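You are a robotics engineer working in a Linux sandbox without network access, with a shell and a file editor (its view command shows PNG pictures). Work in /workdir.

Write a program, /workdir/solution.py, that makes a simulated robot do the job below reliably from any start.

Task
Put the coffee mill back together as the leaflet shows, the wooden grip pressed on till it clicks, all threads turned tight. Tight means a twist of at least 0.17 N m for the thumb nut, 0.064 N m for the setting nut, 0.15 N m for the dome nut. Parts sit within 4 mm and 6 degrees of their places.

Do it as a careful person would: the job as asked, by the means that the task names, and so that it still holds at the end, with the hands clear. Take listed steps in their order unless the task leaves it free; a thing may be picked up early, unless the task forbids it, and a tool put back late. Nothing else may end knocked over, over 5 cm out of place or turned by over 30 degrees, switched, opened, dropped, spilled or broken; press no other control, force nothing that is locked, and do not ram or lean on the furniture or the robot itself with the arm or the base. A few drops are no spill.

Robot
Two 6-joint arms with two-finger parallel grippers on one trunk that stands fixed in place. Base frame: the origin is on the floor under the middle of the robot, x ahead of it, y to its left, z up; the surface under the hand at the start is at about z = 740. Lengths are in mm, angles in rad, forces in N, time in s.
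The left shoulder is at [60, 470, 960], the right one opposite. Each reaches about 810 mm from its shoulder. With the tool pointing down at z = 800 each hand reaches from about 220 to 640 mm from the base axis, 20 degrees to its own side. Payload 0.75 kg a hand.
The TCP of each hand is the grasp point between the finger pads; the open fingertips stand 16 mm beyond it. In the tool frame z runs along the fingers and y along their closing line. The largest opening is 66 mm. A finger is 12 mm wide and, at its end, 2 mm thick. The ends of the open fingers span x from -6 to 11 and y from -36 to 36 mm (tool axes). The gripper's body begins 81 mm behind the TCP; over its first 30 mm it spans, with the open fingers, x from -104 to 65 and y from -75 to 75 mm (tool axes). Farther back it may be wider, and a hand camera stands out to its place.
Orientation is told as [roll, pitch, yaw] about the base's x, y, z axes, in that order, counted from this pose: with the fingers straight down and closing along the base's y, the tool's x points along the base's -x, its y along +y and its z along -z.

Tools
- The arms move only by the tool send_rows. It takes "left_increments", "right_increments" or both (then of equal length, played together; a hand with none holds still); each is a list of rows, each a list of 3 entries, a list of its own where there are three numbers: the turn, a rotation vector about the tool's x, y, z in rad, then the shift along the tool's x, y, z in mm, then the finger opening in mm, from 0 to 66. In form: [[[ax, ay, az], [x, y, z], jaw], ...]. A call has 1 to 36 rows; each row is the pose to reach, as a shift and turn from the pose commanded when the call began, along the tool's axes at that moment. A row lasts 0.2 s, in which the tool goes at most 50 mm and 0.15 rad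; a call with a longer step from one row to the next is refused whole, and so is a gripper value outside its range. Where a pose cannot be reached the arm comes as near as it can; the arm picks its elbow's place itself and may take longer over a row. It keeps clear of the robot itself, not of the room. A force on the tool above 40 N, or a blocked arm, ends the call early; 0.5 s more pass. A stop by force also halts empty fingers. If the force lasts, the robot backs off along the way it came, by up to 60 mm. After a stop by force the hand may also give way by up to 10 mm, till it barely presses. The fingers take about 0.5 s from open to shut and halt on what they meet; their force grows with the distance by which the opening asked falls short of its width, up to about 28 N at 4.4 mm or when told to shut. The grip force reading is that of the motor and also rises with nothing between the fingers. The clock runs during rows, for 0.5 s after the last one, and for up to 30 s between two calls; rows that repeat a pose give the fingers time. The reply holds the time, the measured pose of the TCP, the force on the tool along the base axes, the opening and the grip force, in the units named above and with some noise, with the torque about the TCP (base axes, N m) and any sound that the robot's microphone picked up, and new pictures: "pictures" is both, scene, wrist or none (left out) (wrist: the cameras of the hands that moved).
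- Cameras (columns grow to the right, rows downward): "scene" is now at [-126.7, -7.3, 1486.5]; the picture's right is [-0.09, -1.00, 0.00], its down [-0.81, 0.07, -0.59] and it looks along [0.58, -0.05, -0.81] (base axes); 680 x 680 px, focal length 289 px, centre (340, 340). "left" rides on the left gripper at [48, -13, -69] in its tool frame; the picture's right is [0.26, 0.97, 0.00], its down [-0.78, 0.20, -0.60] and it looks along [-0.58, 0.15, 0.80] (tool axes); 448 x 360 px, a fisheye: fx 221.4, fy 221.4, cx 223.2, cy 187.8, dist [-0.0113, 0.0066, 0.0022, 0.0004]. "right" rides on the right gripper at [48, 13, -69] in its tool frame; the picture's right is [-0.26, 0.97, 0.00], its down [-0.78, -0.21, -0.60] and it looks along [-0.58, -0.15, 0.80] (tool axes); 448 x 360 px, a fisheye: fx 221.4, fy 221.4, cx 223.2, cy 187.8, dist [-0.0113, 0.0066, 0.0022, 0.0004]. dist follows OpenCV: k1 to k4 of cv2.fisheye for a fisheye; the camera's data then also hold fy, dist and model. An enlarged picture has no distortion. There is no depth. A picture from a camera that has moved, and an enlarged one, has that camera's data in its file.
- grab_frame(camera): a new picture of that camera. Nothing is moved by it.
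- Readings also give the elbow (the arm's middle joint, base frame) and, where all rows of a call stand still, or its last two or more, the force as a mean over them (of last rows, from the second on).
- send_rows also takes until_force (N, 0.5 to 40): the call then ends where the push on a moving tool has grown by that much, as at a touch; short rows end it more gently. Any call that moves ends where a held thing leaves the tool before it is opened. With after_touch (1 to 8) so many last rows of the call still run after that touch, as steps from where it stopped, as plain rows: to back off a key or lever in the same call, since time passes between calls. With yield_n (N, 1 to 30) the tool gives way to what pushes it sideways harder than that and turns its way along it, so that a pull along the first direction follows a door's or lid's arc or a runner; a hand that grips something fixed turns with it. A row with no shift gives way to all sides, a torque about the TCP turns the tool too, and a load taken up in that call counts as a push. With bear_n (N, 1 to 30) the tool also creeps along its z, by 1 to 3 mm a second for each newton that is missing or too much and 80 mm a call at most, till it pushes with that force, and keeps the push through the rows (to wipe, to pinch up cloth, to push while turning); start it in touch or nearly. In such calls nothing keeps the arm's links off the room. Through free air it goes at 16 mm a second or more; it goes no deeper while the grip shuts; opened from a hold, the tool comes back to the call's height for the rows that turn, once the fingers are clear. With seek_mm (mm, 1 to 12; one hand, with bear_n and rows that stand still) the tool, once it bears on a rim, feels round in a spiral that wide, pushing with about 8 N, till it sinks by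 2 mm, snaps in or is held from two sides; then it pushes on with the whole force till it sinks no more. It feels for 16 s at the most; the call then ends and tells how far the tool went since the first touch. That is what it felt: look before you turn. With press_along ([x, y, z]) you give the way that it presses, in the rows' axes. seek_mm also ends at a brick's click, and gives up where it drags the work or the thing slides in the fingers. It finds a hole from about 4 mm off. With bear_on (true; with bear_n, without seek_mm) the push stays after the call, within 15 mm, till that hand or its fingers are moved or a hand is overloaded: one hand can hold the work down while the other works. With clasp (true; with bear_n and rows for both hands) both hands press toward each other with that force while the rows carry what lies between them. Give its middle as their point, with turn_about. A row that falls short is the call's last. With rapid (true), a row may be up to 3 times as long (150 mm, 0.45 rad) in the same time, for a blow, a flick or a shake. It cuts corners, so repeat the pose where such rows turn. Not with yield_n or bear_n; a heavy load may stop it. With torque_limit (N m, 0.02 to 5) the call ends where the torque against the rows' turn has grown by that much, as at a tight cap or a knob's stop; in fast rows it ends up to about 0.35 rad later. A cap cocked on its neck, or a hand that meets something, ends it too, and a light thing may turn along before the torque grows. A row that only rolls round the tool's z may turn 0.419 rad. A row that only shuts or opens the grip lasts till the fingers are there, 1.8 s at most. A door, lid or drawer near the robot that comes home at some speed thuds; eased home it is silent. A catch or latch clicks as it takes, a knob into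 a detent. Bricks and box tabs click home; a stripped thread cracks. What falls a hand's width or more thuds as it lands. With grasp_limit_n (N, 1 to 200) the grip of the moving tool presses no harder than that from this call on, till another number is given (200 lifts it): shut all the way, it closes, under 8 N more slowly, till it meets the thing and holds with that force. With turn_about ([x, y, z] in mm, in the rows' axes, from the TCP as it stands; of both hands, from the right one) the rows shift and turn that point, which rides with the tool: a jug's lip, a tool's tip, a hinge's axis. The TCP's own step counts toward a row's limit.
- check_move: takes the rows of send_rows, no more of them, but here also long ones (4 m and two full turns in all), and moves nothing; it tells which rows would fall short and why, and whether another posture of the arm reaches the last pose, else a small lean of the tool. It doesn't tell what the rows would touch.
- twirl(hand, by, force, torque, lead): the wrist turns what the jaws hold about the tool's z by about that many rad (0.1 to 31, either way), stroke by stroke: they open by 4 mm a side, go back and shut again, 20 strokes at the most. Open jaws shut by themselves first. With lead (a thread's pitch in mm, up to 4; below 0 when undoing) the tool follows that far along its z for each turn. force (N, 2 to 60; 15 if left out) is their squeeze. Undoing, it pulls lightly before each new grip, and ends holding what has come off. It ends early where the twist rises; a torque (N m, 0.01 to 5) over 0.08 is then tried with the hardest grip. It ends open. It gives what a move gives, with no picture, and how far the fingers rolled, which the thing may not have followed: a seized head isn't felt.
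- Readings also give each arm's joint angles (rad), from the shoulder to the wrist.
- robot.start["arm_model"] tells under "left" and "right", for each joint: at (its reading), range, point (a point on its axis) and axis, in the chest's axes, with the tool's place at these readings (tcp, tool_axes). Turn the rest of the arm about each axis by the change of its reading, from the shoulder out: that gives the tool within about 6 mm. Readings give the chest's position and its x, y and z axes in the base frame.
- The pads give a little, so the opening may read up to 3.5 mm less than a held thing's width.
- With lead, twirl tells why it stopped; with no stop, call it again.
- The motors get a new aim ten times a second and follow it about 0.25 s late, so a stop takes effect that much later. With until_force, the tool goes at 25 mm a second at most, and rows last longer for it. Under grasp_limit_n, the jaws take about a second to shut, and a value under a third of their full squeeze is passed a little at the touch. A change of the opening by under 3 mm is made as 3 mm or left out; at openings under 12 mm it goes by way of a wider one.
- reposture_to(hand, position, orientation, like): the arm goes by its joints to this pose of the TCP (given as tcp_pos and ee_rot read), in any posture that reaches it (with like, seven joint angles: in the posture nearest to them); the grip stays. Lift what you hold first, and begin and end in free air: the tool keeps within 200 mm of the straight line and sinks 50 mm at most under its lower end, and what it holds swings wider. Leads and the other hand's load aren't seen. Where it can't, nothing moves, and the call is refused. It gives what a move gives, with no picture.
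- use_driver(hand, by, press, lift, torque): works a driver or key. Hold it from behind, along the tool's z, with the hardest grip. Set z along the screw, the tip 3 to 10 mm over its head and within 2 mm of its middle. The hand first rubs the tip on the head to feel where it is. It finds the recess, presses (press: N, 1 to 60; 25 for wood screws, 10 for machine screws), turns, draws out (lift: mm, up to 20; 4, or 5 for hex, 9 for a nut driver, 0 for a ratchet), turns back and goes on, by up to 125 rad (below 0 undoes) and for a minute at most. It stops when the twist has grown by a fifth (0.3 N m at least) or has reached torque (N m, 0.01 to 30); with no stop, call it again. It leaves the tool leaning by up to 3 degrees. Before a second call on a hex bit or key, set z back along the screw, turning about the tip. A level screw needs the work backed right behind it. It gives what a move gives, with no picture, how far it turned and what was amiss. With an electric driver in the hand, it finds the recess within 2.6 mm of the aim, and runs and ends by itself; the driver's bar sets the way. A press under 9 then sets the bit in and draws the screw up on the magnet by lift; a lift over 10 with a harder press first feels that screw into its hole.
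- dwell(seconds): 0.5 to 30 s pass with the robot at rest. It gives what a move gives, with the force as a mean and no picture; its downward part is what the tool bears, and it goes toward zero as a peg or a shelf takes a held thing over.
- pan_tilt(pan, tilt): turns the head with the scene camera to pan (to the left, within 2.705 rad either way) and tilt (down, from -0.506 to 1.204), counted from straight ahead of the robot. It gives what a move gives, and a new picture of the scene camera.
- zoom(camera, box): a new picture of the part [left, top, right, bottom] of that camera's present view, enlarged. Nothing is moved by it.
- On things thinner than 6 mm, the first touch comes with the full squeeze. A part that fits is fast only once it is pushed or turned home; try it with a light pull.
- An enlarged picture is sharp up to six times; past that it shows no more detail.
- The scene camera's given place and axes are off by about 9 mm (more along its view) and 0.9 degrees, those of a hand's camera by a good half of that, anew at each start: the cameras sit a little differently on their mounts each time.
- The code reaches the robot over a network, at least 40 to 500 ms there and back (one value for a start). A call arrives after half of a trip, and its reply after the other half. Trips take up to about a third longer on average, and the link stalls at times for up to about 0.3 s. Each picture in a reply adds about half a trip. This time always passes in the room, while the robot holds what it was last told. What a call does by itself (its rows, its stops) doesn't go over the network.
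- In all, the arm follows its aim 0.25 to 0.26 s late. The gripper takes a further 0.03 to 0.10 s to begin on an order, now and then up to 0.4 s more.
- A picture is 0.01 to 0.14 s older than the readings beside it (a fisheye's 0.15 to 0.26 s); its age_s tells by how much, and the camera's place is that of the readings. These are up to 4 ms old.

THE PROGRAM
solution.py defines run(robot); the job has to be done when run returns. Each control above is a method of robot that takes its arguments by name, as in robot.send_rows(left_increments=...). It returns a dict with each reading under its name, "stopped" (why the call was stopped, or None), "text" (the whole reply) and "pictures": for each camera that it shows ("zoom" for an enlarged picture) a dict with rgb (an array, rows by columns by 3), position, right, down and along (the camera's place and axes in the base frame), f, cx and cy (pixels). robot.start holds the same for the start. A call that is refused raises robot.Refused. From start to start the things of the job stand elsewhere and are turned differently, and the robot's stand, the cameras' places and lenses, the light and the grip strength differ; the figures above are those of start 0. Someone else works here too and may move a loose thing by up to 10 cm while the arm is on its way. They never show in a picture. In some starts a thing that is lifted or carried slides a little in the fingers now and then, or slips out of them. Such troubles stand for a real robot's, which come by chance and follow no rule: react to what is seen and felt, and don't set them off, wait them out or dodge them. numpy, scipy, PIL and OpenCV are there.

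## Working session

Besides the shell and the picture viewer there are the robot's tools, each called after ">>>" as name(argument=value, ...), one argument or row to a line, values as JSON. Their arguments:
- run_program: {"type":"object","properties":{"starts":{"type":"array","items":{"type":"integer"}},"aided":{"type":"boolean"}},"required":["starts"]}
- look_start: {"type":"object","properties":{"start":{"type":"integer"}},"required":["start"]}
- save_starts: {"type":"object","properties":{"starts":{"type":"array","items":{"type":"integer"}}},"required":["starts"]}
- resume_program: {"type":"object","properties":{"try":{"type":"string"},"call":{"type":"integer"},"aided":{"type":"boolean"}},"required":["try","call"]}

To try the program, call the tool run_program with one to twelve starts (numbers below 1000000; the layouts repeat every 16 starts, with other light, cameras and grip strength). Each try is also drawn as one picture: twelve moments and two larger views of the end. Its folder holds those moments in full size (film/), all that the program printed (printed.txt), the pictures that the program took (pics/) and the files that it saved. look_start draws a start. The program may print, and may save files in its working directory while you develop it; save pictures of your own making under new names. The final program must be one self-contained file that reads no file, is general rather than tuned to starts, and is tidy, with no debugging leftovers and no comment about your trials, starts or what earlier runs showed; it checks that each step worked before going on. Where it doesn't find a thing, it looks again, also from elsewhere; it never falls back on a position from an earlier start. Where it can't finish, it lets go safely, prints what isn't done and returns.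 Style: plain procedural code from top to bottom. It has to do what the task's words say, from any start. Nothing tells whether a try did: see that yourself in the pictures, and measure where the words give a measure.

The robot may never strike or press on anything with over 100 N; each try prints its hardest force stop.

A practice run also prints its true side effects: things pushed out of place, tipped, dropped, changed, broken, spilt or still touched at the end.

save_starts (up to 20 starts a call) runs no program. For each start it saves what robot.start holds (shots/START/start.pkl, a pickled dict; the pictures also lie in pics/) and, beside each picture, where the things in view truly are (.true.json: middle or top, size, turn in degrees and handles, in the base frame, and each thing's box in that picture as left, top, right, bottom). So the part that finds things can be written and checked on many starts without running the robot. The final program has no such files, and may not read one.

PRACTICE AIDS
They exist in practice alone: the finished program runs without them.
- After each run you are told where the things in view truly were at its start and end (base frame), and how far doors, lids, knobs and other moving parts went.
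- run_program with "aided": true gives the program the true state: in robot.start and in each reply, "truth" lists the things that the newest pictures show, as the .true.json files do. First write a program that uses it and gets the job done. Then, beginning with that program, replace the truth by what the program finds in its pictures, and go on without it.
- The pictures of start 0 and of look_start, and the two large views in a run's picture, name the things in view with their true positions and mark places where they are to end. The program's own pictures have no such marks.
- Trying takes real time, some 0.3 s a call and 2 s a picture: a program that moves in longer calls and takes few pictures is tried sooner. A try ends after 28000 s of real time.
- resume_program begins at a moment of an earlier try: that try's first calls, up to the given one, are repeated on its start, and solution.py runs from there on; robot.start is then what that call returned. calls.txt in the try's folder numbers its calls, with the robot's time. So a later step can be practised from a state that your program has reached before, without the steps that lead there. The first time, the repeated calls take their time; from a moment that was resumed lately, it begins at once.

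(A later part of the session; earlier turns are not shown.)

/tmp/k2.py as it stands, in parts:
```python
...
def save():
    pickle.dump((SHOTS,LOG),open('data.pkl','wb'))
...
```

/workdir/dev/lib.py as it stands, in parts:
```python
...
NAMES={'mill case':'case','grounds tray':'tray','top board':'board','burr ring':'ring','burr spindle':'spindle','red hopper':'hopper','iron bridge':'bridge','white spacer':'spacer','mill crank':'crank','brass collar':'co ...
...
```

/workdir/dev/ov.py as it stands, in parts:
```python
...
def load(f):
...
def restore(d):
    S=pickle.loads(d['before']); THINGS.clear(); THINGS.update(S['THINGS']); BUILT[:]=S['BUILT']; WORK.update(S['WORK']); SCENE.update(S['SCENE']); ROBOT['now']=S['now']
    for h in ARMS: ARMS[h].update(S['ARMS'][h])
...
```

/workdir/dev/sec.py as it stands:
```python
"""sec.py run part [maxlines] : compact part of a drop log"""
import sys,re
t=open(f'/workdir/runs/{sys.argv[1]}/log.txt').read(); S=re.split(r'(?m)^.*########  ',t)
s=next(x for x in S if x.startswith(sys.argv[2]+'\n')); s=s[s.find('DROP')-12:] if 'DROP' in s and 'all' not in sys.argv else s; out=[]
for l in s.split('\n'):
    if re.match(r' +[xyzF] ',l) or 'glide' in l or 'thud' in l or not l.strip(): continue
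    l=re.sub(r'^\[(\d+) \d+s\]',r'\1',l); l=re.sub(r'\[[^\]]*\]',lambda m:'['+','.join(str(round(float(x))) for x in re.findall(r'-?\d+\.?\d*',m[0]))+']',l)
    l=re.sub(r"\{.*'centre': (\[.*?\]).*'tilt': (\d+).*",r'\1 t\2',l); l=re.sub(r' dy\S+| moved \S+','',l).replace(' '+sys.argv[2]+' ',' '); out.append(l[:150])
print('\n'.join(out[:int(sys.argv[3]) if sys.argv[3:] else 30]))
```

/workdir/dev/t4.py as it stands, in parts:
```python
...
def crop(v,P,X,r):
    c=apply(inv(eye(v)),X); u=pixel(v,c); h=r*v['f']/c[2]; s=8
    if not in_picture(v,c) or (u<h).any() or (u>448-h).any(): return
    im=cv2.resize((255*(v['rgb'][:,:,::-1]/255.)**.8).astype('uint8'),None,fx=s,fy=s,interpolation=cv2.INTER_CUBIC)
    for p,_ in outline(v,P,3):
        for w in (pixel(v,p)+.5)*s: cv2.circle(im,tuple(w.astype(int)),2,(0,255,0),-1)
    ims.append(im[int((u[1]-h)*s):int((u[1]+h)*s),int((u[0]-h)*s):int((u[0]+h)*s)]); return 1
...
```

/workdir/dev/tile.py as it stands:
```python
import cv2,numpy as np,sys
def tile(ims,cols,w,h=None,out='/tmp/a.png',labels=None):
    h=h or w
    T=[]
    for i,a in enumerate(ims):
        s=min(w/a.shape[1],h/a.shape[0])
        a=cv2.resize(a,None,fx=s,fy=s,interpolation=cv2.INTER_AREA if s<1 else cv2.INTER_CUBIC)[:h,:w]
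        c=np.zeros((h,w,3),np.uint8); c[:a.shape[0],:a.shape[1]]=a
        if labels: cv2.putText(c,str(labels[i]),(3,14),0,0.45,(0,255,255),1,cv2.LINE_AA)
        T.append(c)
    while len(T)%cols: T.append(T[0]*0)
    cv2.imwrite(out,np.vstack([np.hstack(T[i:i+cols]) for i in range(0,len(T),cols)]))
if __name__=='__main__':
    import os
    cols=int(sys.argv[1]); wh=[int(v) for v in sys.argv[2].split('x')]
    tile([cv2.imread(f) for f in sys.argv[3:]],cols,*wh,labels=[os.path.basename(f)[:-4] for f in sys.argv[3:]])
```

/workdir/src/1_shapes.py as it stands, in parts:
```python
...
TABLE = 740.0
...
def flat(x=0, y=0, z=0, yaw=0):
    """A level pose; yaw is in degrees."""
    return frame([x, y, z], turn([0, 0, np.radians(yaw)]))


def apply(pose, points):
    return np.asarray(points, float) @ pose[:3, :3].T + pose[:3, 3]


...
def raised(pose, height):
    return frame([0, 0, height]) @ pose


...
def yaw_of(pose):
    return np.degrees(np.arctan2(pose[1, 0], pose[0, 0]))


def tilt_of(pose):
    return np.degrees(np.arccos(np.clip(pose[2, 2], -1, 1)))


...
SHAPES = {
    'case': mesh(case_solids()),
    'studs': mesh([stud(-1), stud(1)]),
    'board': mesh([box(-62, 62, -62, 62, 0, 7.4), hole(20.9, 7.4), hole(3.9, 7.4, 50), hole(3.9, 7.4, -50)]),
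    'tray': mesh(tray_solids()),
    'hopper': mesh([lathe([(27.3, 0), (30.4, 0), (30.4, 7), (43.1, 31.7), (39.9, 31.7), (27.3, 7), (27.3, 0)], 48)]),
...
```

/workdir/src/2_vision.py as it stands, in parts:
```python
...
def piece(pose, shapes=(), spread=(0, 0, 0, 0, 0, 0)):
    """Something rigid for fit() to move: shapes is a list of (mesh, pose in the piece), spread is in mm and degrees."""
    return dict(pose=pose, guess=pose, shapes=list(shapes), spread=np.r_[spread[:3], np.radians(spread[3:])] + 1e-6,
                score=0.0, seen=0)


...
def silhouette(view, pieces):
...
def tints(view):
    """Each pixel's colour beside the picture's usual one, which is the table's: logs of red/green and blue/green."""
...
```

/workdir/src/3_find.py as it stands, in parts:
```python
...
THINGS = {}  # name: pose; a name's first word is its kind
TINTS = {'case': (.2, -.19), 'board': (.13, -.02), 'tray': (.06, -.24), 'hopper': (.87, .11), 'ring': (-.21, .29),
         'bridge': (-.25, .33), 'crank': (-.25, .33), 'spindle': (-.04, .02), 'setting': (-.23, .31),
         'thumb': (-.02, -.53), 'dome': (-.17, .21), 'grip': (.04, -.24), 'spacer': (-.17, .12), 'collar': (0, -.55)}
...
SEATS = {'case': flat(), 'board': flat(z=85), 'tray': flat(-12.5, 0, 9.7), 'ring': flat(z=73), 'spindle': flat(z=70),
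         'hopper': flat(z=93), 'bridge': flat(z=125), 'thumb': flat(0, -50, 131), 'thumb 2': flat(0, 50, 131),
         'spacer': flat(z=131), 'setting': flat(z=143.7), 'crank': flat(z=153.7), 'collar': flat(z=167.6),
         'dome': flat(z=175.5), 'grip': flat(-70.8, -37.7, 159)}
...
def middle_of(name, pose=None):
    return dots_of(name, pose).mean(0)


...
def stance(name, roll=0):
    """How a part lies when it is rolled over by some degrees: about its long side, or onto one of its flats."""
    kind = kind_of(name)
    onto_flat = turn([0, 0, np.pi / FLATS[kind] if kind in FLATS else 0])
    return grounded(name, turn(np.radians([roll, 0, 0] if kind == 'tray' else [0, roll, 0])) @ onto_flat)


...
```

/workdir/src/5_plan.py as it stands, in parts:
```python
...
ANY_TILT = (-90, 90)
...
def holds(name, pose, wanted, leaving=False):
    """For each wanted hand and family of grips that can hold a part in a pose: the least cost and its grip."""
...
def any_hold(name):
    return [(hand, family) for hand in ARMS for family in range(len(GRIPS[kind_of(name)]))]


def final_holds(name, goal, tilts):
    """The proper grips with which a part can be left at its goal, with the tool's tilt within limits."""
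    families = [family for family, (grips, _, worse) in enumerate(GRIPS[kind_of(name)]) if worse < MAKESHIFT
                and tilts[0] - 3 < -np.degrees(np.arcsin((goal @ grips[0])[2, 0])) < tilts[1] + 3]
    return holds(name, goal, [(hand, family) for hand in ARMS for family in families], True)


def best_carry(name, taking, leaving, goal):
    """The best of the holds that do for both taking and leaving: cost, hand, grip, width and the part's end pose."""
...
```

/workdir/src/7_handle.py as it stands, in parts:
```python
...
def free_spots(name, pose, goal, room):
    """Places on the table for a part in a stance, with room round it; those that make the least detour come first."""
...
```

>>> run_program(
  starts=[14,15,7,1,2,5,9,10],
  aided=true,
)

```text
start 14: the program ran to its end; ended at 1627 s after 890 calls; force stops 0; side effects: none; picture: runs/052_start14/film.png
truly, at the start (base frame, mm): mill case middle [652.0, -39.0, 812.0], turned -86.0 degrees; grounds tray middle [498.0, 39.0, 757.0], turned -84.0 degrees; top board middle [696.0, 151.0, 754.0], turned -122.0 degrees; burr ring middle [572.0, -187.0, 752.0], turned -92.0 degrees; burr spindle middle [527.0, -268.0, 797.0], turned -115.0 degrees; red hopper middle [665.0, -229.0, 756.0], turned -104.0 degrees; iron bridge middle [500.0, -144.0, 753.0], turned -93.0 degrees; white spacer middle [388.0, 99.0, 746.0], turned -64.0 degrees; mill crank middle [446.0, -140.0, 761.0], turned -93.0 degrees; brass collar middle [466.0, -351.0, 744.0], turned -92.0 degrees; thumb nut middle [537.0, 115.0, 746.0], turned -123.0 degrees; thumb nut middle [461.0, 175.0, 746.0], turned -103.0 degrees; setting nut middle [531.0, 252.0, 745.0], turned -112.0 degrees; dome nut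 middle [578.0, -332.0, 749.0], turned -126.0 degrees; wooden grip middle [705.0, -348.0, 759.0], turned -76.0 degrees; bridge rest middle [473.0, -143.0, 745.0], turned -93.0 degrees
truly, at the end (base frame, mm): mill case middle [268.0, 0.0, 812.0], turned 0.0 degrees; grounds tray middle [632.0, -3.0, 756.0], turned 58.0 degrees; top board middle [656.0, 126.0, 754.0], turned -137.0 degrees; burr ring middle [572.0, -187.0, 752.0], turned -92.0 degrees; burr spindle middle [537.0, -278.0, 797.0], turned -101.0 degrees; red hopper middle [665.0, -229.0, 756.0], turned -104.0 degrees; iron bridge middle [343.0, -180.0, 743.0], turned -90.0 degrees; white spacer middle [410.0, 136.0, 746.0], turned 40.0 degrees; mill crank middle [418.0, -44.0, 751.0], turned -156.0 degrees; brass collar middle [428.0, -296.0, 744.0], turned 165.0 degrees; thumb nut middle [468.0, 83.0, 746.0], turned 97.0 degrees; thumb nut middle [461.0, 175.0, 746.0], turned -103.0 degrees; setting nut middle [531.0, 252.0, 745.0], turned -112.0 degrees; wooden grip middle [527.0, -40.0, 759.0], turned -142.0 degrees; bridge rest middle [467.0, -188.0, 745.0], turned -109.0 degrees; board rest middle [698.0, 152.0, 745.0], turned -121.0 degrees
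boa 7>7/1 45s; tra 179>FAIL; spi 0>0/0 46s; bri 180>179/1 79s; thu None>0/0 195s; cra 0>0/1 54s; col 180>180/0 45s; dom 0>0/0 44s; gri 76>0/1 111s
calls 890 cpu 268 MB 337

start 15: the program ran to its end; ended at 1946 s after 1037 calls; force stops 0; side effects: none; picture: runs/052_start15/film.png
truly, at the start (base frame, mm): mill case middle [617.0, -62.0, 812.0], turned -82.0 degrees; grounds tray middle [442.0, 9.0, 757.0], turned -113.0 degrees; top board middle [687.0, 150.0, 754.0], turned -61.0 degrees; burr ring middle [575.0, -175.0, 752.0], turned -90.0 degrees; burr spindle middle [554.0, -241.0, 797.0], turned -116.0 degrees; red hopper middle [670.0, -235.0, 756.0], turned -88.0 degrees; iron bridge middle [453.0, -232.0, 753.0], turned -103.0 degrees; white spacer middle [485.0, 194.0, 746.0], turned -97.0 degrees; mill crank middle [400.0, -219.0, 761.0], turned -103.0 degrees; brass collar middle [347.0, -253.0, 744.0], turned -97.0 degrees; thumb nut middle [364.0, 103.0, 746.0], turned -90.0 degrees; thumb nut middle [399.0, 149.0, 746.0], turned -72.0 degrees; setting nut middle [542.0, 208.0, 745.0], turned -64.0 degrees; dome nut middle [514.0, -297.0, 749.0], turned -80.0 degrees; wooden grip middle [686.0, -319.0, 759.0], turned -93.0 degrees; bridge rest middle [426.0, -226.0, 745.0], turned -103.0 degrees
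truly, at the end (base frame, mm): 
boa 0>0/1 96s; tra 90>0/0 192s; spi 96>FAIL; thu 0>0/0 48s; spa 90>180/1 154s; cra None>None/7 57s; col None>None/0 46s; dom None>None/1 116s; gri None>None/1 120s
calls 1037 cpu 355 MB 328

start 7: the program ran to its end; ended at 2026 s after 937 calls; force stops 0; side effects: none; picture: runs/052_start7/film.png
truly, at the start (base frame, mm): mill case middle [647.0, -65.0, 812.0], turned -94.0 degrees; grounds tray middle [426.0, -20.0, 757.0], turned -82.0 degrees; top board middle [679.0, 136.0, 754.0], turned -60.0 degrees; burr ring middle [541.0, -180.0, 752.0], turned -93.0 degrees; burr spindle middle [586.0, -254.0, 797.0], turned -100.0 degrees; red hopper middle [672.0, -222.0, 756.0], turned -74.0 degrees; iron bridge middle [459.0, -195.0, 753.0], turned -81.0 degrees; white spacer middle [536.0, 55.0, 746.0], turned -104.0 degrees; mill crank middle [406.0, -202.0, 761.0], turned -81.0 degrees; brass collar middle [546.0, -251.0, 744.0], turned -87.0 degrees; thumb nut middle [565.0, 256.0, 746.0], turned -85.0 degrees; thumb nut middle [328.0, 146.0, 746.0], turned -54.0 degrees; setting nut middle [557.0, 146.0, 745.0], turned -108.0 degrees; dome nut middle [551.0, -338.0, 749.0], turned -80.0 degrees; wooden grip middle [704.0, -336.0, 759.0], turned -85.0 degrees; bridge rest middle [433.0, -199.0, 745.0], turned -81.0 degrees
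truly, at the end (base frame, mm): 
boa 0>0/1 67s; spi 0>1/1 63s; bri 9>9/1 61s; thu 0>0/0 75s; spa 180>180/1 60s; cra None>None/2 243s; col None>None/0 225s; dom None>None/0 224s; gri None>None/1 143s
calls 937 cpu 203 MB 286

start 1: the program ran to its end; ended at 1684 s after 950 calls; force stops 0; side effects: none; picture: runs/052_start1/film.png
truly, at the start (base frame, mm): mill case middle [631.0, -57.0, 812.0], turned -97.0 degrees; grounds tray middle [433.0, 22.0, 757.0], turned -96.0 degrees; top board middle [702.0, 142.0, 754.0], turned -65.0 degrees; burr ring middle [531.0, -198.0, 752.0], turned -88.0 degrees; burr spindle middle [490.0, -138.0, 797.0], turned -92.0 degrees; red hopper middle [648.0, -217.0, 756.0], turned -101.0 degrees; iron bridge middle [417.0, -140.0, 753.0], turned -99.0 degrees; white spacer middle [492.0, 95.0, 746.0], turned -60.0 degrees; mill crank middle [364.0, -131.0, 761.0], turned -99.0 degrees; brass collar middle [462.0, -251.0, 744.0], turned -98.0 degrees; thumb nut middle [400.0, 142.0, 746.0], turned -90.0 degrees; thumb nut middle [506.0, 246.0, 746.0], turned -57.0 degrees; setting nut middle [610.0, 271.0, 745.0], turned -105.0 degrees; dome nut middle [552.0, -293.0, 749.0], turned -67.0 degrees; wooden grip middle [643.0, -317.0, 759.0], turned -92.0 degrees; bridge rest middle [391.0, -136.0, 745.0], turned -99.0 degrees
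truly, at the end (base frame, mm): mill case middle [258.0, 0.0, 812.0], turned 6.0 degrees; grounds tray middle [276.0, 222.0, 757.0], turned -1.0 degrees; top board middle [653.0, 168.0, 751.0], turned 22.0 degrees; burr ring middle [531.0, -196.0, 752.0], turned -90.0 degrees; burr spindle middle [492.0, -125.0, 797.0], turned 129.0 degrees; red hopper middle [648.0, -217.0, 756.0], turned -101.0 degrees; iron bridge middle [416.0, -122.0, 753.0], turned 122.0 degrees; white spacer middle [455.0, 76.0, 746.0], turned -97.0 degrees; mill crank middle [357.0, -133.0, 761.0], turned -98.0 degrees; brass collar middle [448.0, -225.0, 744.0], turned 142.0 degrees; thumb nut middle [458.0, -39.0, 746.0], turned -133.0 degrees; thumb nut middle [506.0, 246.0, 746.0], turned -57.0 degrees; setting nut middle [610.0, 271.0, 745.0], turned -105.0 degrees; dome nut middle [397.0, -279.0, 749.0], turned -22.0 degrees; wooden grip middle [496.0, -280.0, 759.0], turned -73.0 degrees; bridge rest middle [387.0, -138.0, 745.0], turned -101.0 degrees
boa 7>7/0 45s; tra 0>0/1 120s; spi 96>0/0 123s; bri 0>0/2 53s; thu 0>1/0 52s; spa 90>179/1 177s; col 90>1/0 101s; dom 90>0/1 115s; gri 110>0/0 202s
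calls 950 cpu 197 MB 286

start 2: the program ran to its end; ended at 1804 s after 946 calls; force stops 0; side effects: none; picture: runs/052_start2/film.png
truly, at the start (base frame, mm): mill case middle [613.0, -54.0, 812.0], turned -96.0 degrees; grounds tray middle [397.0, 10.0, 757.0], turned -90.0 degrees; top board middle [652.0, 161.0, 754.0], turned -74.0 degrees; burr ring middle [575.0, -182.0, 752.0], turned -120.0 degrees; burr spindle middle [554.0, -264.0, 797.0], turned -82.0 degrees; red hopper middle [676.0, -207.0, 756.0], turned -84.0 degrees; iron bridge middle [498.0, -115.0, 753.0], turned -96.0 degrees; white spacer middle [551.0, 168.0, 746.0], turned -92.0 degrees; mill crank middle [444.0, -109.0, 761.0], turned -96.0 degrees; brass collar middle [466.0, -366.0, 744.0], turned -89.0 degrees; thumb nut middle [426.0, 77.0, 746.0], turned -59.0 degrees; thumb nut middle [331.0, 108.0, 746.0], turned -122.0 degrees; setting nut middle [552.0, 274.0, 745.0], turned -106.0 degrees; dome nut middle [445.0, -201.0, 749.0], turned -108.0 degrees; wooden grip middle [578.0, -352.0, 759.0], turned -110.0 degrees; bridge rest middle [471.0, -112.0, 745.0], turned -96.0 degrees
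truly, at the end (base frame, mm): mill case middle [262.0, 2.0, 812.0], turned 3.0 degrees; grounds tray middle [314.0, 227.0, 757.0], turned -28.0 degrees; top board middle [652.0, 161.0, 754.0], turned -74.0 degrees; burr ring middle [575.0, -182.0, 752.0], turned -120.0 degrees; burr spindle middle [362.0, -200.0, 797.0], turned -44.0 degrees; red hopper middle [676.0, -207.0, 756.0], turned -84.0 degrees; iron bridge middle [508.0, -112.0, 756.0], turned 142.0 degrees; white spacer middle [503.0, 43.0, 746.0], turned 8.0 degrees; mill crank middle [467.0, -2.0, 751.0], turned 48.0 degrees; brass collar middle [402.0, -256.0, 744.0], turned -80.0 degrees; thumb nut middle [426.0, 77.0, 746.0], turned -59.0 degrees; thumb nut middle [400.0, 138.0, 746.0], turned -85.0 degrees; setting nut middle [552.0, 274.0, 745.0], turned -106.0 degrees; dome nut middle [505.0, -241.0, 749.0], turned -112.0 degrees; wooden grip middle [586.0, -274.0, 759.0], turned 1.0 degrees; bridge rest middle [471.0, -112.0, 745.0], turned -96.0 degrees
tra 0>1/1 157s; spi 96>0/0 159s; bri 9>9/1 52s; thu 0>1/0 45s; spa 90>180/1 192s; cra 0>0/1 58s; col 90>0/0 135s; dom 129>0/0 132s; gri 78>0/1 113s
calls 946 cpu 214 MB 309

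start 5: the program ran to its end; ended at 1614 s after 890 calls; force stops 0; side effects: none; picture: runs/052_start5/film.png
truly, at the start (base frame, mm): mill case middle [639.0, -63.0, 812.0], turned -84.0 degrees; grounds tray middle [435.0, 67.0, 757.0], turned -114.0 degrees; top board middle [674.0, 113.0, 754.0], turned -96.0 degrees; burr ring middle [577.0, -184.0, 752.0], turned -90.0 degrees; burr spindle middle [479.0, -235.0, 797.0], turned -106.0 degrees; red hopper middle [667.0, -211.0, 756.0], turned -86.0 degrees; iron bridge middle [491.0, -119.0, 753.0], turned -108.0 degrees; white spacer middle [574.0, 78.0, 746.0], turned -97.0 degrees; mill crank middle [439.0, -102.0, 761.0], turned -108.0 degrees; brass collar middle [472.0, -351.0, 744.0], turned -109.0 degrees; thumb nut middle [517.0, 202.0, 746.0], turned -91.0 degrees; thumb nut middle [566.0, 139.0, 746.0], turned -68.0 degrees; setting nut middle [586.0, 274.0, 745.0], turned -104.0 degrees; dome nut middle [548.0, -251.0, 749.0], turned -102.0 degrees; wooden grip middle [589.0, -340.0, 759.0], turned -101.0 degrees; bridge rest middle [465.0, -111.0, 745.0], turned -108.0 degrees
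truly, at the end (base frame, mm): mill case middle [264.0, 4.0, 812.0], turned 0.0 degrees; grounds tray middle [441.0, 89.0, 757.0], turned 0.0 degrees; top board middle [301.0, 216.0, 744.0], turned -3.0 degrees; burr ring middle [577.0, -184.0, 752.0], turned -90.0 degrees; burr spindle middle [460.0, -194.0, 797.0], turned -29.0 degrees; red hopper middle [667.0, -211.0, 756.0], turned -86.0 degrees; iron bridge middle [397.0, -264.0, 743.0], turned 149.0 degrees; white spacer middle [544.0, 33.0, 746.0], turned 127.0 degrees; mill crank middle [504.0, 238.0, 751.0], turned -55.0 degrees; brass collar middle [445.0, -315.0, 744.0], turned 127.0 degrees; thumb nut middle [431.0, 164.0, 749.0], turned -139.0 degrees; thumb nut middle [566.0, 139.0, 746.0], turned -68.0 degrees; setting nut middle [586.0, 274.0, 745.0], turned -104.0 degrees; dome nut middle [520.0, -281.0, 749.0], turned -68.0 degrees; wooden grip middle [589.0, -340.0, 759.0], turned -101.0 degrees; bridge rest middle [468.0, -109.0, 745.0], turned -105.0 degrees
boa 5>0/0 119s; tra 0>0/2 112s; spi 0>0/0 48s; bri 15>1/1 100s; thu 30>27/4 67s; spa 90>180/0 121s; cra 90>2/0 135s; col 0>0/1 49s; dom 90>4/5 118s
calls 890 cpu 195 MB 286

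start 9: the program ran to its end; ended at 6110 s after 2936 calls; force stops 0; side effects: none; picture: runs/052_start9/film.png
truly, at the start (base frame, mm): mill case middle [648.0, -47.0, 812.0], turned -96.0 degrees; grounds tray middle [482.0, 36.0, 757.0], turned -108.0 degrees; top board middle [643.0, 123.0, 754.0], turned -80.0 degrees; burr ring middle [573.0, -170.0, 752.0], turned -111.0 degrees; burr spindle middle [566.0, -247.0, 797.0], turned -126.0 degrees; red hopper middle [679.0, -197.0, 756.0], turned -91.0 degrees; iron bridge middle [411.0, -118.0, 753.0], turned -78.0 degrees; white spacer middle [441.0, 122.0, 746.0], turned -88.0 degrees; mill crank middle [358.0, -128.0, 761.0], turned -78.0 degrees; brass collar middle [517.0, -272.0, 744.0], turned -97.0 degrees; thumb nut middle [371.0, 39.0, 746.0], turned -59.0 degrees; thumb nut middle [438.0, 173.0, 746.0], turned -93.0 degrees; setting nut middle [540.0, 234.0, 745.0], turned -55.0 degrees; dome nut middle [446.0, -229.0, 749.0], turned -98.0 degrees; wooden grip middle [543.0, -333.0, 759.0], turned -68.0 degrees; red wound bobbin middle [390.0, -810.0, 746.0], turned -90.0 degrees
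truly, at the end (base frame, mm): 
tra 0>0/1 68s; spi 0>0/0 51s; bri 12>13/0 58s; thu None>1/1 183s; spa 90>180/0 459s; cra 90>FAIL; col 90>180/0 210s; dom None>None/1 228s; gri None>None/1 425s
calls 2936 cpu 1453 MB 299

start 10: the program ran to its end; ended at 2052 s after 1046 calls; force stops 0; side effects: none; picture: runs/052_start10/film.png
truly, at the start (base frame, mm): mill case middle [625.0, -56.0, 812.0], turned -96.0 degrees; grounds tray middle [400.0, -29.0, 757.0], turned -77.0 degrees; top board middle [680.0, 160.0, 754.0], turned -70.0 degrees; burr ring middle [573.0, -211.0, 752.0], turned -76.0 degrees; burr spindle middle [502.0, -219.0, 797.0], turned -106.0 degrees; red hopper middle [669.0, -239.0, 756.0], turned -92.0 degrees; iron bridge middle [422.0, -189.0, 753.0], turned -115.0 degrees; white spacer middle [483.0, 168.0, 746.0], turned -109.0 degrees; mill crank middle [374.0, -165.0, 761.0], turned -115.0 degrees; brass collar middle [482.0, -323.0, 744.0], turned -109.0 degrees; thumb nut middle [477.0, 92.0, 746.0], turned -67.0 degrees; thumb nut middle [466.0, 263.0, 746.0], turned -88.0 degrees; setting nut middle [533.0, 255.0, 745.0], turned -84.0 degrees; dome nut middle [605.0, -363.0, 749.0], turned -63.0 degrees; wooden grip middle [658.0, -339.0, 759.0], turned -89.0 degrees; bridge rest middle [398.0, -177.0, 745.0], turned -115.0 degrees
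truly, at the end (base frame, mm): mill case middle [264.0, 2.0, 812.0], turned 4.0 degrees; grounds tray middle [545.0, -5.0, 757.0], turned -31.0 degrees; top board middle [342.0, 219.0, 744.0], turned 179.0 degrees; burr ring middle [573.0, -211.0, 752.0], turned -76.0 degrees; burr spindle middle [533.0, -151.0, 797.0], turned 172.0 degrees; red hopper middle [669.0, -239.0, 756.0], turned -92.0 degrees; iron bridge middle [427.0, -166.0, 753.0], turned 76.0 degrees; white spacer middle [463.0, 153.0, 746.0], turned 113.0 degrees; mill crank middle [375.0, -165.0, 761.0], turned -115.0 degrees; thumb nut middle [478.0, 92.0, 746.0], turned -68.0 degrees; thumb nut middle [463.0, 237.0, 746.0], turned -71.0 degrees; setting nut middle [534.0, 256.0, 745.0], turned -84.0 degrees; dome nut middle [380.0, -285.0, 749.0], turned 112.0 degrees; wooden grip middle [606.0, -121.0, 759.0], turned -24.0 degrees; bridge rest middle [399.0, -177.0, 745.0], turned -115.0 degrees; leaflet middle [839.0, -320.0, 873.0], turned -90.0 degrees
boa 0>0/0 117s; tra 90>0/2 197s; spi 0>0/0 54s; bri 0>0/0 54s; thu 90>0/0 135s; spa 90>179/1 128s; col None>179/0 48s; dom 90>0/1 304s; gri 76>1/0 236s
calls 1046 cpu 203 MB 286
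```

```bash
cd /workdir; python3 dev/sec.py 052_start14 tray 22 | cut -c1-135; echo; python3 dev/sec.py 052_start15 spindle 26| cut -c1-135; echo; python3 dev/sec.py 052_start9 crank 22| cut -c1-135
```

```text
215 DROP [478,62,740] [632,-3,756] t179
224 SEARCH 3 2 0.88 [628,-2,773] y-32 ERR[-5,1,0] t178.7/179
227 locate left True 0.95/159 board [651,126,751] y-48 ERR[-4,-1,1] t7.1/7
230 locate left True 0.87/77 board [650,130,750] y-48 ERR[-5,2,0] t7.0/7
230 EXAMINE True [627,-3,774] y-32 ERR[-6,1,1] t178.8/179 | 179:184+113 179:181+113 180:74+90 180:66+90 0:62+-15
230 put_aside tray
230 MISHAP no hand can move the tray
240 SEARCH 3 2 0.90 [628,-2,773] y-32 ERR[-5,1,0] t178.8/179
243 locate left True 0.90/164 board [652,126,751] y-48 ERR[-3,-2,1] t7.1/7
246 locate left True 0.86/72 board [650,130,750] y-48 ERR[-5,2,-1] t6.9/7
246 EXAMINE True [641,-12,775] y148 ERR[9,-9,2] t179.4/179 | 180:77+102 180:77+102 179:90+71 179:85+69 0:-13+66
246 put_aside tray
246 MISHAP no hand can move the tray
256 SEARCH 3 2 0.88 [628,-2,773] y-32 ERR[-5,1,0] t178.8/179
259 locate left True 0.94/160 board [651,126,751] y-48 ERR[-4,-1,0] t7.1/7
262 locate left True 0.87/74 board [650,130,750] y-48 ERR[-5,2,0] t7.1/7
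262 EXAMINE True [627,-3,774] y-32 ERR[-6,1,1] t178.8/179 | 179:192+129 179:192+127 180:76+108 180:70+108 0:59+-1
262 put_aside tray
262 MISHAP no hand can move the tray
272 SEARCH 3 2 0.89 [628,-2,773] y-32 ERR[-5,1,0] t178.8/179
275 locate left True 0.93/161 board [651,126,751] y-48 ERR[-4,-1,1] t7.0/7
278 locate left True 0.87/74 board [650,130,750] y-48 ERR[-5,2,0] t7.1/7

397 DROP [504,-212,740] [495,-242,749] t96
406 SEARCH 3 2 0.49 [585,-173,756] y165 ERR[145,58,-1] t97.9/96
409 locate right True 0.96/300 hopper [673,-232,741] y0 ERR[3,3,1] t0.0/0
410 locate right True 0.96/260 ring [578,-172,740] y-0 ERR[3,3,1] t0.0/0
413 locate right True 0.98/522 hopper [671,-230,740] y0 ERR[1,5,0] t0.0/0
414 locate right True 0.96/220 ring [576,-171,741] y0 ERR[0,4,1] t0.0/0
414 EXAMINE False [585,-173,756] y165 ERR[145,58,-1] t97.9/96 | 130:1+-19 30:7+-34 116:15+-47 97:-22+-34 97:-36+-31
414 SEARCH 3 0 0.60 [728,227,755] y35 ERR[185,438,2] t94.9/96
418 locate left False 0.28/354 rest [666,171,751] y30.9 t0.0
422 locate left False 0.45/351 rest [669,170,750] y30.9 t0.0
423 EXAMINE False [728,227,755] y35 ERR[185,438,2] t94.9/96 | 97:44+33 102:47+16 106:32+28 102:14+44 12:-3+-12
423 EXAMINE False rest [656,177,748] y30.5 t0.0 | 31:89+-38 13:-16+25 0:-18+12 0:-21+-37
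423 SEARCH 3 0 0.59 [641,88,756] y-152 ERR[196,357,2] t95.1/96
426 locate left True 0.82/141 board [604,38,741] y1 ERR[0,6,1] t0.0/0
429 locate left True 0.95/91 board [604,37,740] y2 ERR[-1,5,0] t0.0/0
429 EXAMINE True [708,116,751] y56 ERR[180,402,12] t80.5/96 | 85:40+-5 111:15+-5 98:6+-20 95:30+-45 29:-20+-23
429 put_aside spindle
431 locate left False 0.41/111 [720,103,753] y52 ERR[194,392,13] t80.7/96
435 SEARCH 3 2 0.65 [768,164,755] y29 ERR[226,375,0] t96.3/96
438 locate left True 0.78/36 board [606,38,739] y1 ERR[1,6,-1] t0.0/0
441 locate left True 0.45/6 board [605,38,739] y0 ERR[0,6,-1] t0.0/0
441 EXAMINE True [772,173,753] y39 ERR[232,382,-4] t97.5/96 | 94:22+59 100:68+-10 98:57+-14 89:14+16 19:-34+-37
441 put_aside spindle
441 MISHAP no hand can move the spindle
451 SEARCH 3 2 0.64 [768,164,755] y28 ERR[226,375,0] t96.3/96
454 locate left True 0.82/39 board [604,39,741] y1 ERR[-1,7,1] t0.0/0

745 DROP [314,-96,740] [279,-146,749] t90
754 SEARCH 3 2 0.80 [317,-134,749] y-88 ERR[0,-1,0] t89.4/90
758 EXAMINE True [319,-136,748] y-130 ERR[1,-2,-2] t89.4/90 | 89:144+111 90:109+145 74:86+81 94:58+108 75:76+-107
758 put_aside crank
760 locate right True 0.69/294 [318,-136,750] y-128 ERR[0,-2,-1] t88.9/90
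773 take right [297,-146,756] az32/t-27 miss [0,0,1,0,0,0] w 4.9
775 load 0.68/163 [0,0,-1,-2,1,-2] [318,-135,788] y-91 ERR[1,-2,-1] t86.8/89
785 let_go [352,-288,787] az87/t37 w 4.9
792 EXAMINE True [394,-294,749] y-86 ERR[1,-2,-1] t87.1/90 | 86:160+103 86:162+101 88:26+151 98:38+136 86:88+-7
792 put_aside crank
794 locate right True 0.63/167 [394,-294,751] y-44 ERR[1,-1,0] t88.8/90
806 take right [392,-300,761] az-21/t3 miss [1,-1,1,0,0,0] w 13.7
808 load 0.77/211 [-1,-1,-1,-1,1,0] [394,-294,791] y-24 ERR[1,0,0] t89.9/89
816 let_go [314,-304,760] az-150/t0 w 13.7
824 EXAMINE True [308,-297,749] y139 ERR[1,-2,0] t87.4/90 | 86:90+149 89:153+81 75:51+95 97:70+72 106:73+-43
824 put_aside crank
826 locate right True 0.82/254 [308,-298,749] y-67 ERR[2,-2,-1] t94.3/90
835 take right [306,-290,759] az29/t-0 miss [1,0,0,0,0,0] w 13.7
837 load 0.83/203 [0,0,-2,-2,3,0] [307,-297,791] y-110 ERR[0,-3,0] t92.6/93
846 let_go [312,-302,760] az30/t2 w 13.7
853 EXAMINE True [307,-297,749] y-122 ERR[0,-2,-1] t90.3/90 | 92:127+148 74:93+70 92:24+35 73:80+-26 74:103+-55
853 put_aside crank
```

```bash
cd /workdir && python3 dev/sec.py 052_start7 crank 22 | cut -c1-135; echo;  python3 dev/sec.py 052_start9 spacer 50 | grep -v "put_aside\|locate.*True"| cut -c1-135; python3 -c "
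from PIL import Image
im=Image.open('/workdir/runs/052_start7/film.png'); print(im.size); w,h=im.size; im.crop((0,int(h*.55),w,h)).resize((1100,int(1100*h*.45/w))).save('/tmp/a.png')"
```

```text
466 DROP [358,-154,740] None
475 SEARCH 3 2 0.89 [408,-204,749] y-148.1 t88.9
478 locate right True 0.86/91 bridge [470,-155,751] y-29.3 t8.3
479 locate right True 0.72/317 rest 2 [437,-195,741] y12.4 t0.0
482 locate right True 0.87/72 bridge [470,-154,749] y-29.6 t8.4
483 locate right True 0.81/367 rest 2 [435,-194,740] y12.3 t0.0
483 EXAMINE True [407,-203,753] y95.2 t99.9 | 99:89+14 99:68+-10 99:53+-13 97:20+-76 167:-49+-18
483 put_aside crank
485 locate right True 0.55/193 [406,-203,752] y99.7 t98.8
500 take right [365,-183,756] az-24/t-34 miss [3,-2,-1,0,0,0] w 4.9
502 load 0.57/99 [-2,-2,1,2,4,1] [407,-205,793] y91.2 t99.1
510 let_go [372,-283,770] az61/t33 w 4.9
517 EXAMINE True [430,-285,748] y-99.9 t89.4 | 90:77+101 73:115+56 89:95+74 87:48+60 86:-18+41
517 put_aside crank
519 locate right True 0.50/248 [428,-285,747] y42.0 t97.1
532 take right [410,-271,756] az-29/t-32 miss [0,0,0,0,0,0] w 4.9
534 load 0.71/124 [8,-2,6,-4,-17,-8] [419,-280,792] y156.9 t89.9
543 let_go [479,-285,794] az78/t22 w 4.9
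550 EXAMINE True [509,-267,738] y-76.8 t0.0 | 0:70+85 0:85+70 0:67+85 0:84+67 172:53+33
552 locate right True 0.61/213 [508,-267,740] y-76.7 t0.0
561 take right [510,-266,756] az1/t0 miss [0,0,1,0,0,0] w 17.7
563 load 0.68/143 [-2,0,4,-2,0,0] [511,-266,773] y-76.5 t2.2

472 DROP [434,104,740] [571,23,747] t90
481 SEARCH 3 2 0.80 [566,18,748] y46 ERR[-1,0,1] t88.6/90
485 EXAMINE True [576,30,750] y-37 ERR[1,3,3] t90.0/90 | 90:87+111 90:86+110 90:89+104 90:84+105 32:-35+-53
503 MISHAP the fingers did not close on the as they should
503 take left [569,28,807] az48/t0 miss [0,-24,-40,0,0,0] w 30.0
513 SEARCH 3 2 0.81 [570,15,748] y53 ERR[0,0,1] t88.8/90
517 EXAMINE True [572,18,750] y-40 ERR[2,2,2] t90.0/90 | 90:88+118 90:87+118 90:91+112 90:90+103 30:-38+-40
535 MISHAP the fingers did not close on the as they should
535 take left [573,27,807] az-132/t-0 miss [1,26,-41,0,0,0] w 30.0
545 SEARCH 3 2 0.80 [579,6,748] y53 ERR[-1,0,1] t89.0/90
549 EXAMINE True [581,8,750] y79 ERR[1,2,3] t89.8/90 | 90:67+70 89:67+68 90:67+67 90:69+63 17:-29+-45
567 MISHAP the fingers did not close on the as they should
567 take left [584,22,806] az47/t-14 miss [11,-33,-32,0,0,0] w 30.0
577 SEARCH 3 2 0.83 [585,2,748] y55 ERR[0,-1,1] t88.6/90
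582 EXAMINE True [587,-1,749] y11 ERR[2,-4,2] t89.1/90 | 89:67+73 89:68+70 89:70+68 89:70+68 31:5+-54
582 MISHAP no hand can move the spacer
592 SEARCH 3 2 0.83 [585,2,748] y51 ERR[0,-1,1] t88.4/90
597 EXAMINE True [595,8,749] y66 ERR[2,-4,2] t90.8/90 | 91:88+94 91:88+89 89:68+67 89:70+64 10:6+-49
614 MISHAP the fingers did not close on the as they should
614 take right [582,-7,803] az48/t45 miss [-32,13,-30,0,0,0] w 30.0
624 SEARCH 3 2 0.84 [591,34,748] y-22 ERR[-1,-1,1] t88.8/90
630 EXAMINE True [593,36,748] y-7 ERR[1,1,1] t89.4/90 | 89:93+94 89:93+94 90:94+93 90:92+92 34:-23+-76
647 take left [590,35,761] az-19/t41 miss [-2,-1,-2,0,-1,0] w 14.1
649 load 0.95/125 [1,0,3,0,1,0] [591,34,788] y46 ERR[0,1,1] t89.6/90
660 let_go [465,84,760] az-120/t42 w 14.1
667 EXAMINE True [464,84,750] y108 ERR[1,3,2] t90.1/90 | 90:96+115 90:95+115 90:90+118 90:90+118 26:-37+-70
681 take left [452,69,758] az-121/t-36 miss [2,0,-1,0,0,0] w 14.4
683 load 0.73/140 [-1,1,2,0,4,-2] [466,86,788] y51 ERR[3,4,2] t97.2/90
693 let_go [422,131,759] az-106/t61 w 14.4
700 EXAMINE True [419,118,742] y-0 ERR[2,2,2] t0.0/180 | 0:138+134 0:134+138 0:133+137 0:137+131 89:-21+-22
711 take left [419,117,760] az-45/t0 miss [0,0,1,0,0,0] w 14.4
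713 load 0.94/179 [0,0,0,0,0,0] [419,117,782] y0 ERR[0,3,1] t0.3/180
713 RESULT spa 90 180/0 459s
723 let_go [419,116,760] az-46/t0 w 14.4
(1280, 1000)
```

View /tmp/a.png

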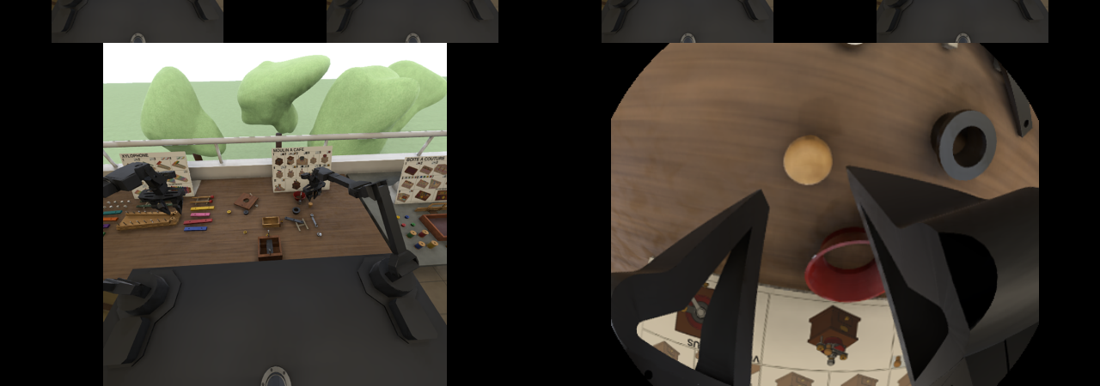

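```bash
cd /workdir/dev && cat > t_tint.py <<'E'
from ov import *
import collections
R=collections.defaultdict(list)
for f in sorted(glob.glob('/workdir/runs/052_*/v*_exa[01]_*.pkl'))+sorted(glob.glob('/workdir/runs/05[12]_*/v*_sea*_spindle.pkl')):
    name=f[:-4].split('_')[-1].replace('2','')
    if name=='rest' or len(R[name])>40 and name!='spindle': continue
    d=pickle.load(open(f,'rb')); pose=d['pieces'][0]['pose']; V=SHAPES[name]['corners']; c=apply(pose,(V.min(0)+V.max(0))/2)
    T=[t for t in d['truth'] if NAMES.get(t['name'])==name]
    ok=bool(T) and min(norm(c-t['centre']) for t in T)<16
    if not ok and (name!='spindle' or len(R['bad'])>24): continue
    v,P,d=load(f); m=cv2.erode(silhouette(v,P),None)>0
    m&=silhouette(v,[piece(v['rig']['pose'],v['screens'])])==0
    if m.sum()<10: continue
    t=np.median(tints(v)[m],0); R[name if ok else 'bad'].append((f.split('start')[1][:13],round(tilt_of(pose)),t))
for k,L in R.items():
    if k in('spindle','bad'): print(k,'; '.join(f'{a[-4:]} {b} {t}' for a,b,t in L))
    else: D=np.array([norm(t-TINTS[k]) for a,b,t in L]); print(k,len(L),TINTS[k],np.median([t for a,b,t in L],0),np.percentile(D,[50,90,100]))
E
python3 t_tint.py
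cat > t_cr.py <<'E'
from ov import *
import ov
for n in ('0792','0824','0853'):
    v,P,d=load(glob.glob(f'/workdir/runs/052_start9/v{n}_exa1_crank.pkl')[0]); restore(d); name='crank'; THINGS[name]=P[0]['pose']
    goal=THINGS['case']@raised(SEATS[name],5)
    taking, placing = holds(name, THINGS[name], any_hold(name)), final_holds(name, goal, ANY_TILT)
    up=flat(*THINGS[name][:2,3],TABLE)
    print(n,middle_of(name),THINGS[name][:3,1],THINGS[name][:3,2],len(taking),best_carry(name,taking,holds(name,up,taking,True),up)[0])
    for room in (45,25):
        S=list(free_spots(name,stance(name),goal,room)); ok=[]
        for i,s in enumerate(S[:900]):
            c=best_carry(name,taking,holds(name,s,taking,True),s)[0]
            if c<1e9: ok.append((i,round(yaw_of(s)),round(c),best_carry(name, holds(name, s, placing), placing, goal)[0]<2000))
            if len(ok)>8: break
        print('  ',room,len(S),ok)
E
time python3 t_cr.py
```

```text
board 18 (0.13, -0.02) [ 0.12 -0.03] [0.02 0.03 0.04]
tray 32 (0.06, -0.24) [ 0.02 -0.17] [0.08 0.11 0.11]
spindle xa0_ 92 [-0.18  0.21]; xa1_ 92 [-0.19  0.22]; xa0_ 0 [-0.01  0.  ]; xa1_ 0 [-0.03  0.02]; exa0 0 [-0.02  0.02]; exa1 0 [-0.03  0.04]; exa0 0 [-0.04  0.04]; exa1 0 [-0.04  0.04]; xa0_ 97 [-0.18  0.18]; xa1_ 97 [-0.15  0.14]; xa0_ 0 [-0.05  0.06]; xa1_ 0 [-0.06  0.07]; xa0_ 0 [-0.04  0.05]; xa1_ 0 [-0.04  0.06]; xa0_ 0 [-0.03  0.04]; xa1_ 0 [-0.05  0.07]; xa0_ 0 [-0.04  0.06]; xa1_ 0 [-0.05  0.06]; xa0_ 96 [-0.15  0.2 ]; xa1_ 96 [-0.18  0.22]; sea1 0 [-0.06  0.04]; sea2 0 [-0.05  0.01]; sea1 0 [-0.05  0.02]; sea2 0 [-0.06  0.03]; sea1 95 [-0.24  0.28]; sea2 95 [-0.23  0.27]; sea1 93 [-0.2   0.23]; sea2 93 [-0.2   0.22]; ea1_ 95 [-0.23  0.26]; ea2_ 95 [-0.22  0.23]; ea1_ 97 [-0.19  0.19]; ea2_ 97 [-0.14  0.14]; ea1_ 97 [-0.21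  0.24]; ea2_ 97 [-0.19  0.22]; sea1 0 [-0.05  0.04]; sea2 0 [-0.19  0.17]; sea1 0 [-0.04  0.02]; sea2 0 [-0.05  0.04]; ea0_ 97 [-0.18  0.19]; ea1_ 97 [-0.18  0.18]; ea1_ 0 [-0.05  0.05]; ea2_ 0 [-0.03 -0.  ]; ea1_ 0 [-0.04  0.02]; ea2_ 0 [-0.06  0.07]; ea1_ 0 [-0.06  0.05]; ea2_ 0 [-0.06  0.06]
bridge 24 (-0.25, 0.33) [-0.21  0.25] [0.08 0.14 0.16]
thumb 24 (-0.02, -0.53) [ 0.05 -0.68] [0.17 0.26 0.35]
spacer 38 (-0.17, 0.12) [-0.19  0.18] [0.06 0.09 0.1 ]
collar 18 (0, -0.55) [ 0.05 -0.65] [0.11 0.2  0.25]
dome 22 (-0.17, 0.21) [-0.19  0.2 ] [0.05 0.07 0.14]
grip 20 (0.04, -0.24) [ 0.02 -0.18] [0.06 0.09 0.1 ]
crank 41 (-0.25, 0.33) [-0.19  0.19] [0.15 0.18 0.19]
bad exa0 98 [-0.03  0.08]; exa1 98 [-0.01  0.01]; exa0 95 [-0.16  0.12]; exa1 95 [-0.02  0.06]; exa0 81 [-0.14  0.11]; exa1 81 [-0.15  0.11]; exa0 97 [-0.09  0.03]; exa1 97 [ 0.   -0.01]; exa0 100 [-0.09  0.03]; exa1 100 [ 0. -0.]; exa0 96 [-0.02  0.01]; exa1 96 [ 0. -0.]; exa0 97 [-0.09  0.03]; exa1 97 [-0.   -0.01]; exa0 97 [-0.1   0.04]; exa1 97 [-0.   -0.01]; exa0 96 [-0.16  0.12]; exa1 96 [-0.01  0.02]; exa0 98 [ 0.12 -0.03]; exa1 98 [ 0.14 -0.06]; exa0 98 [-0.02  0.01]; exa1 98 [-0. -0.]; sea1 98 [-0.05  0.04]; sea2 98 [-0.04  0.01]; sea0 96 [ 0.   -0.02]
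0792 [ 358.12 -285.61  748.25] [ 0.93 -0.37  0.02] [-0.37 -0.93  0.05] 45 inf
   45 121 []
   25 629 []
0824 [ 337.37 -274.75  748.47] [-0.88 -0.48  0.02] [-0.48  0.87  0.05] 15 inf
   45 121 []
   25 629 []
0853 [ 337.14 -275.53  748.45] [-0.89 -0.46  0.01] [-0.46  0.89 -0.  ] 15 inf
   45 121 []
   25 629 []
real	0m7.349s
user	0m7.410s
sys	0m0.063s
```

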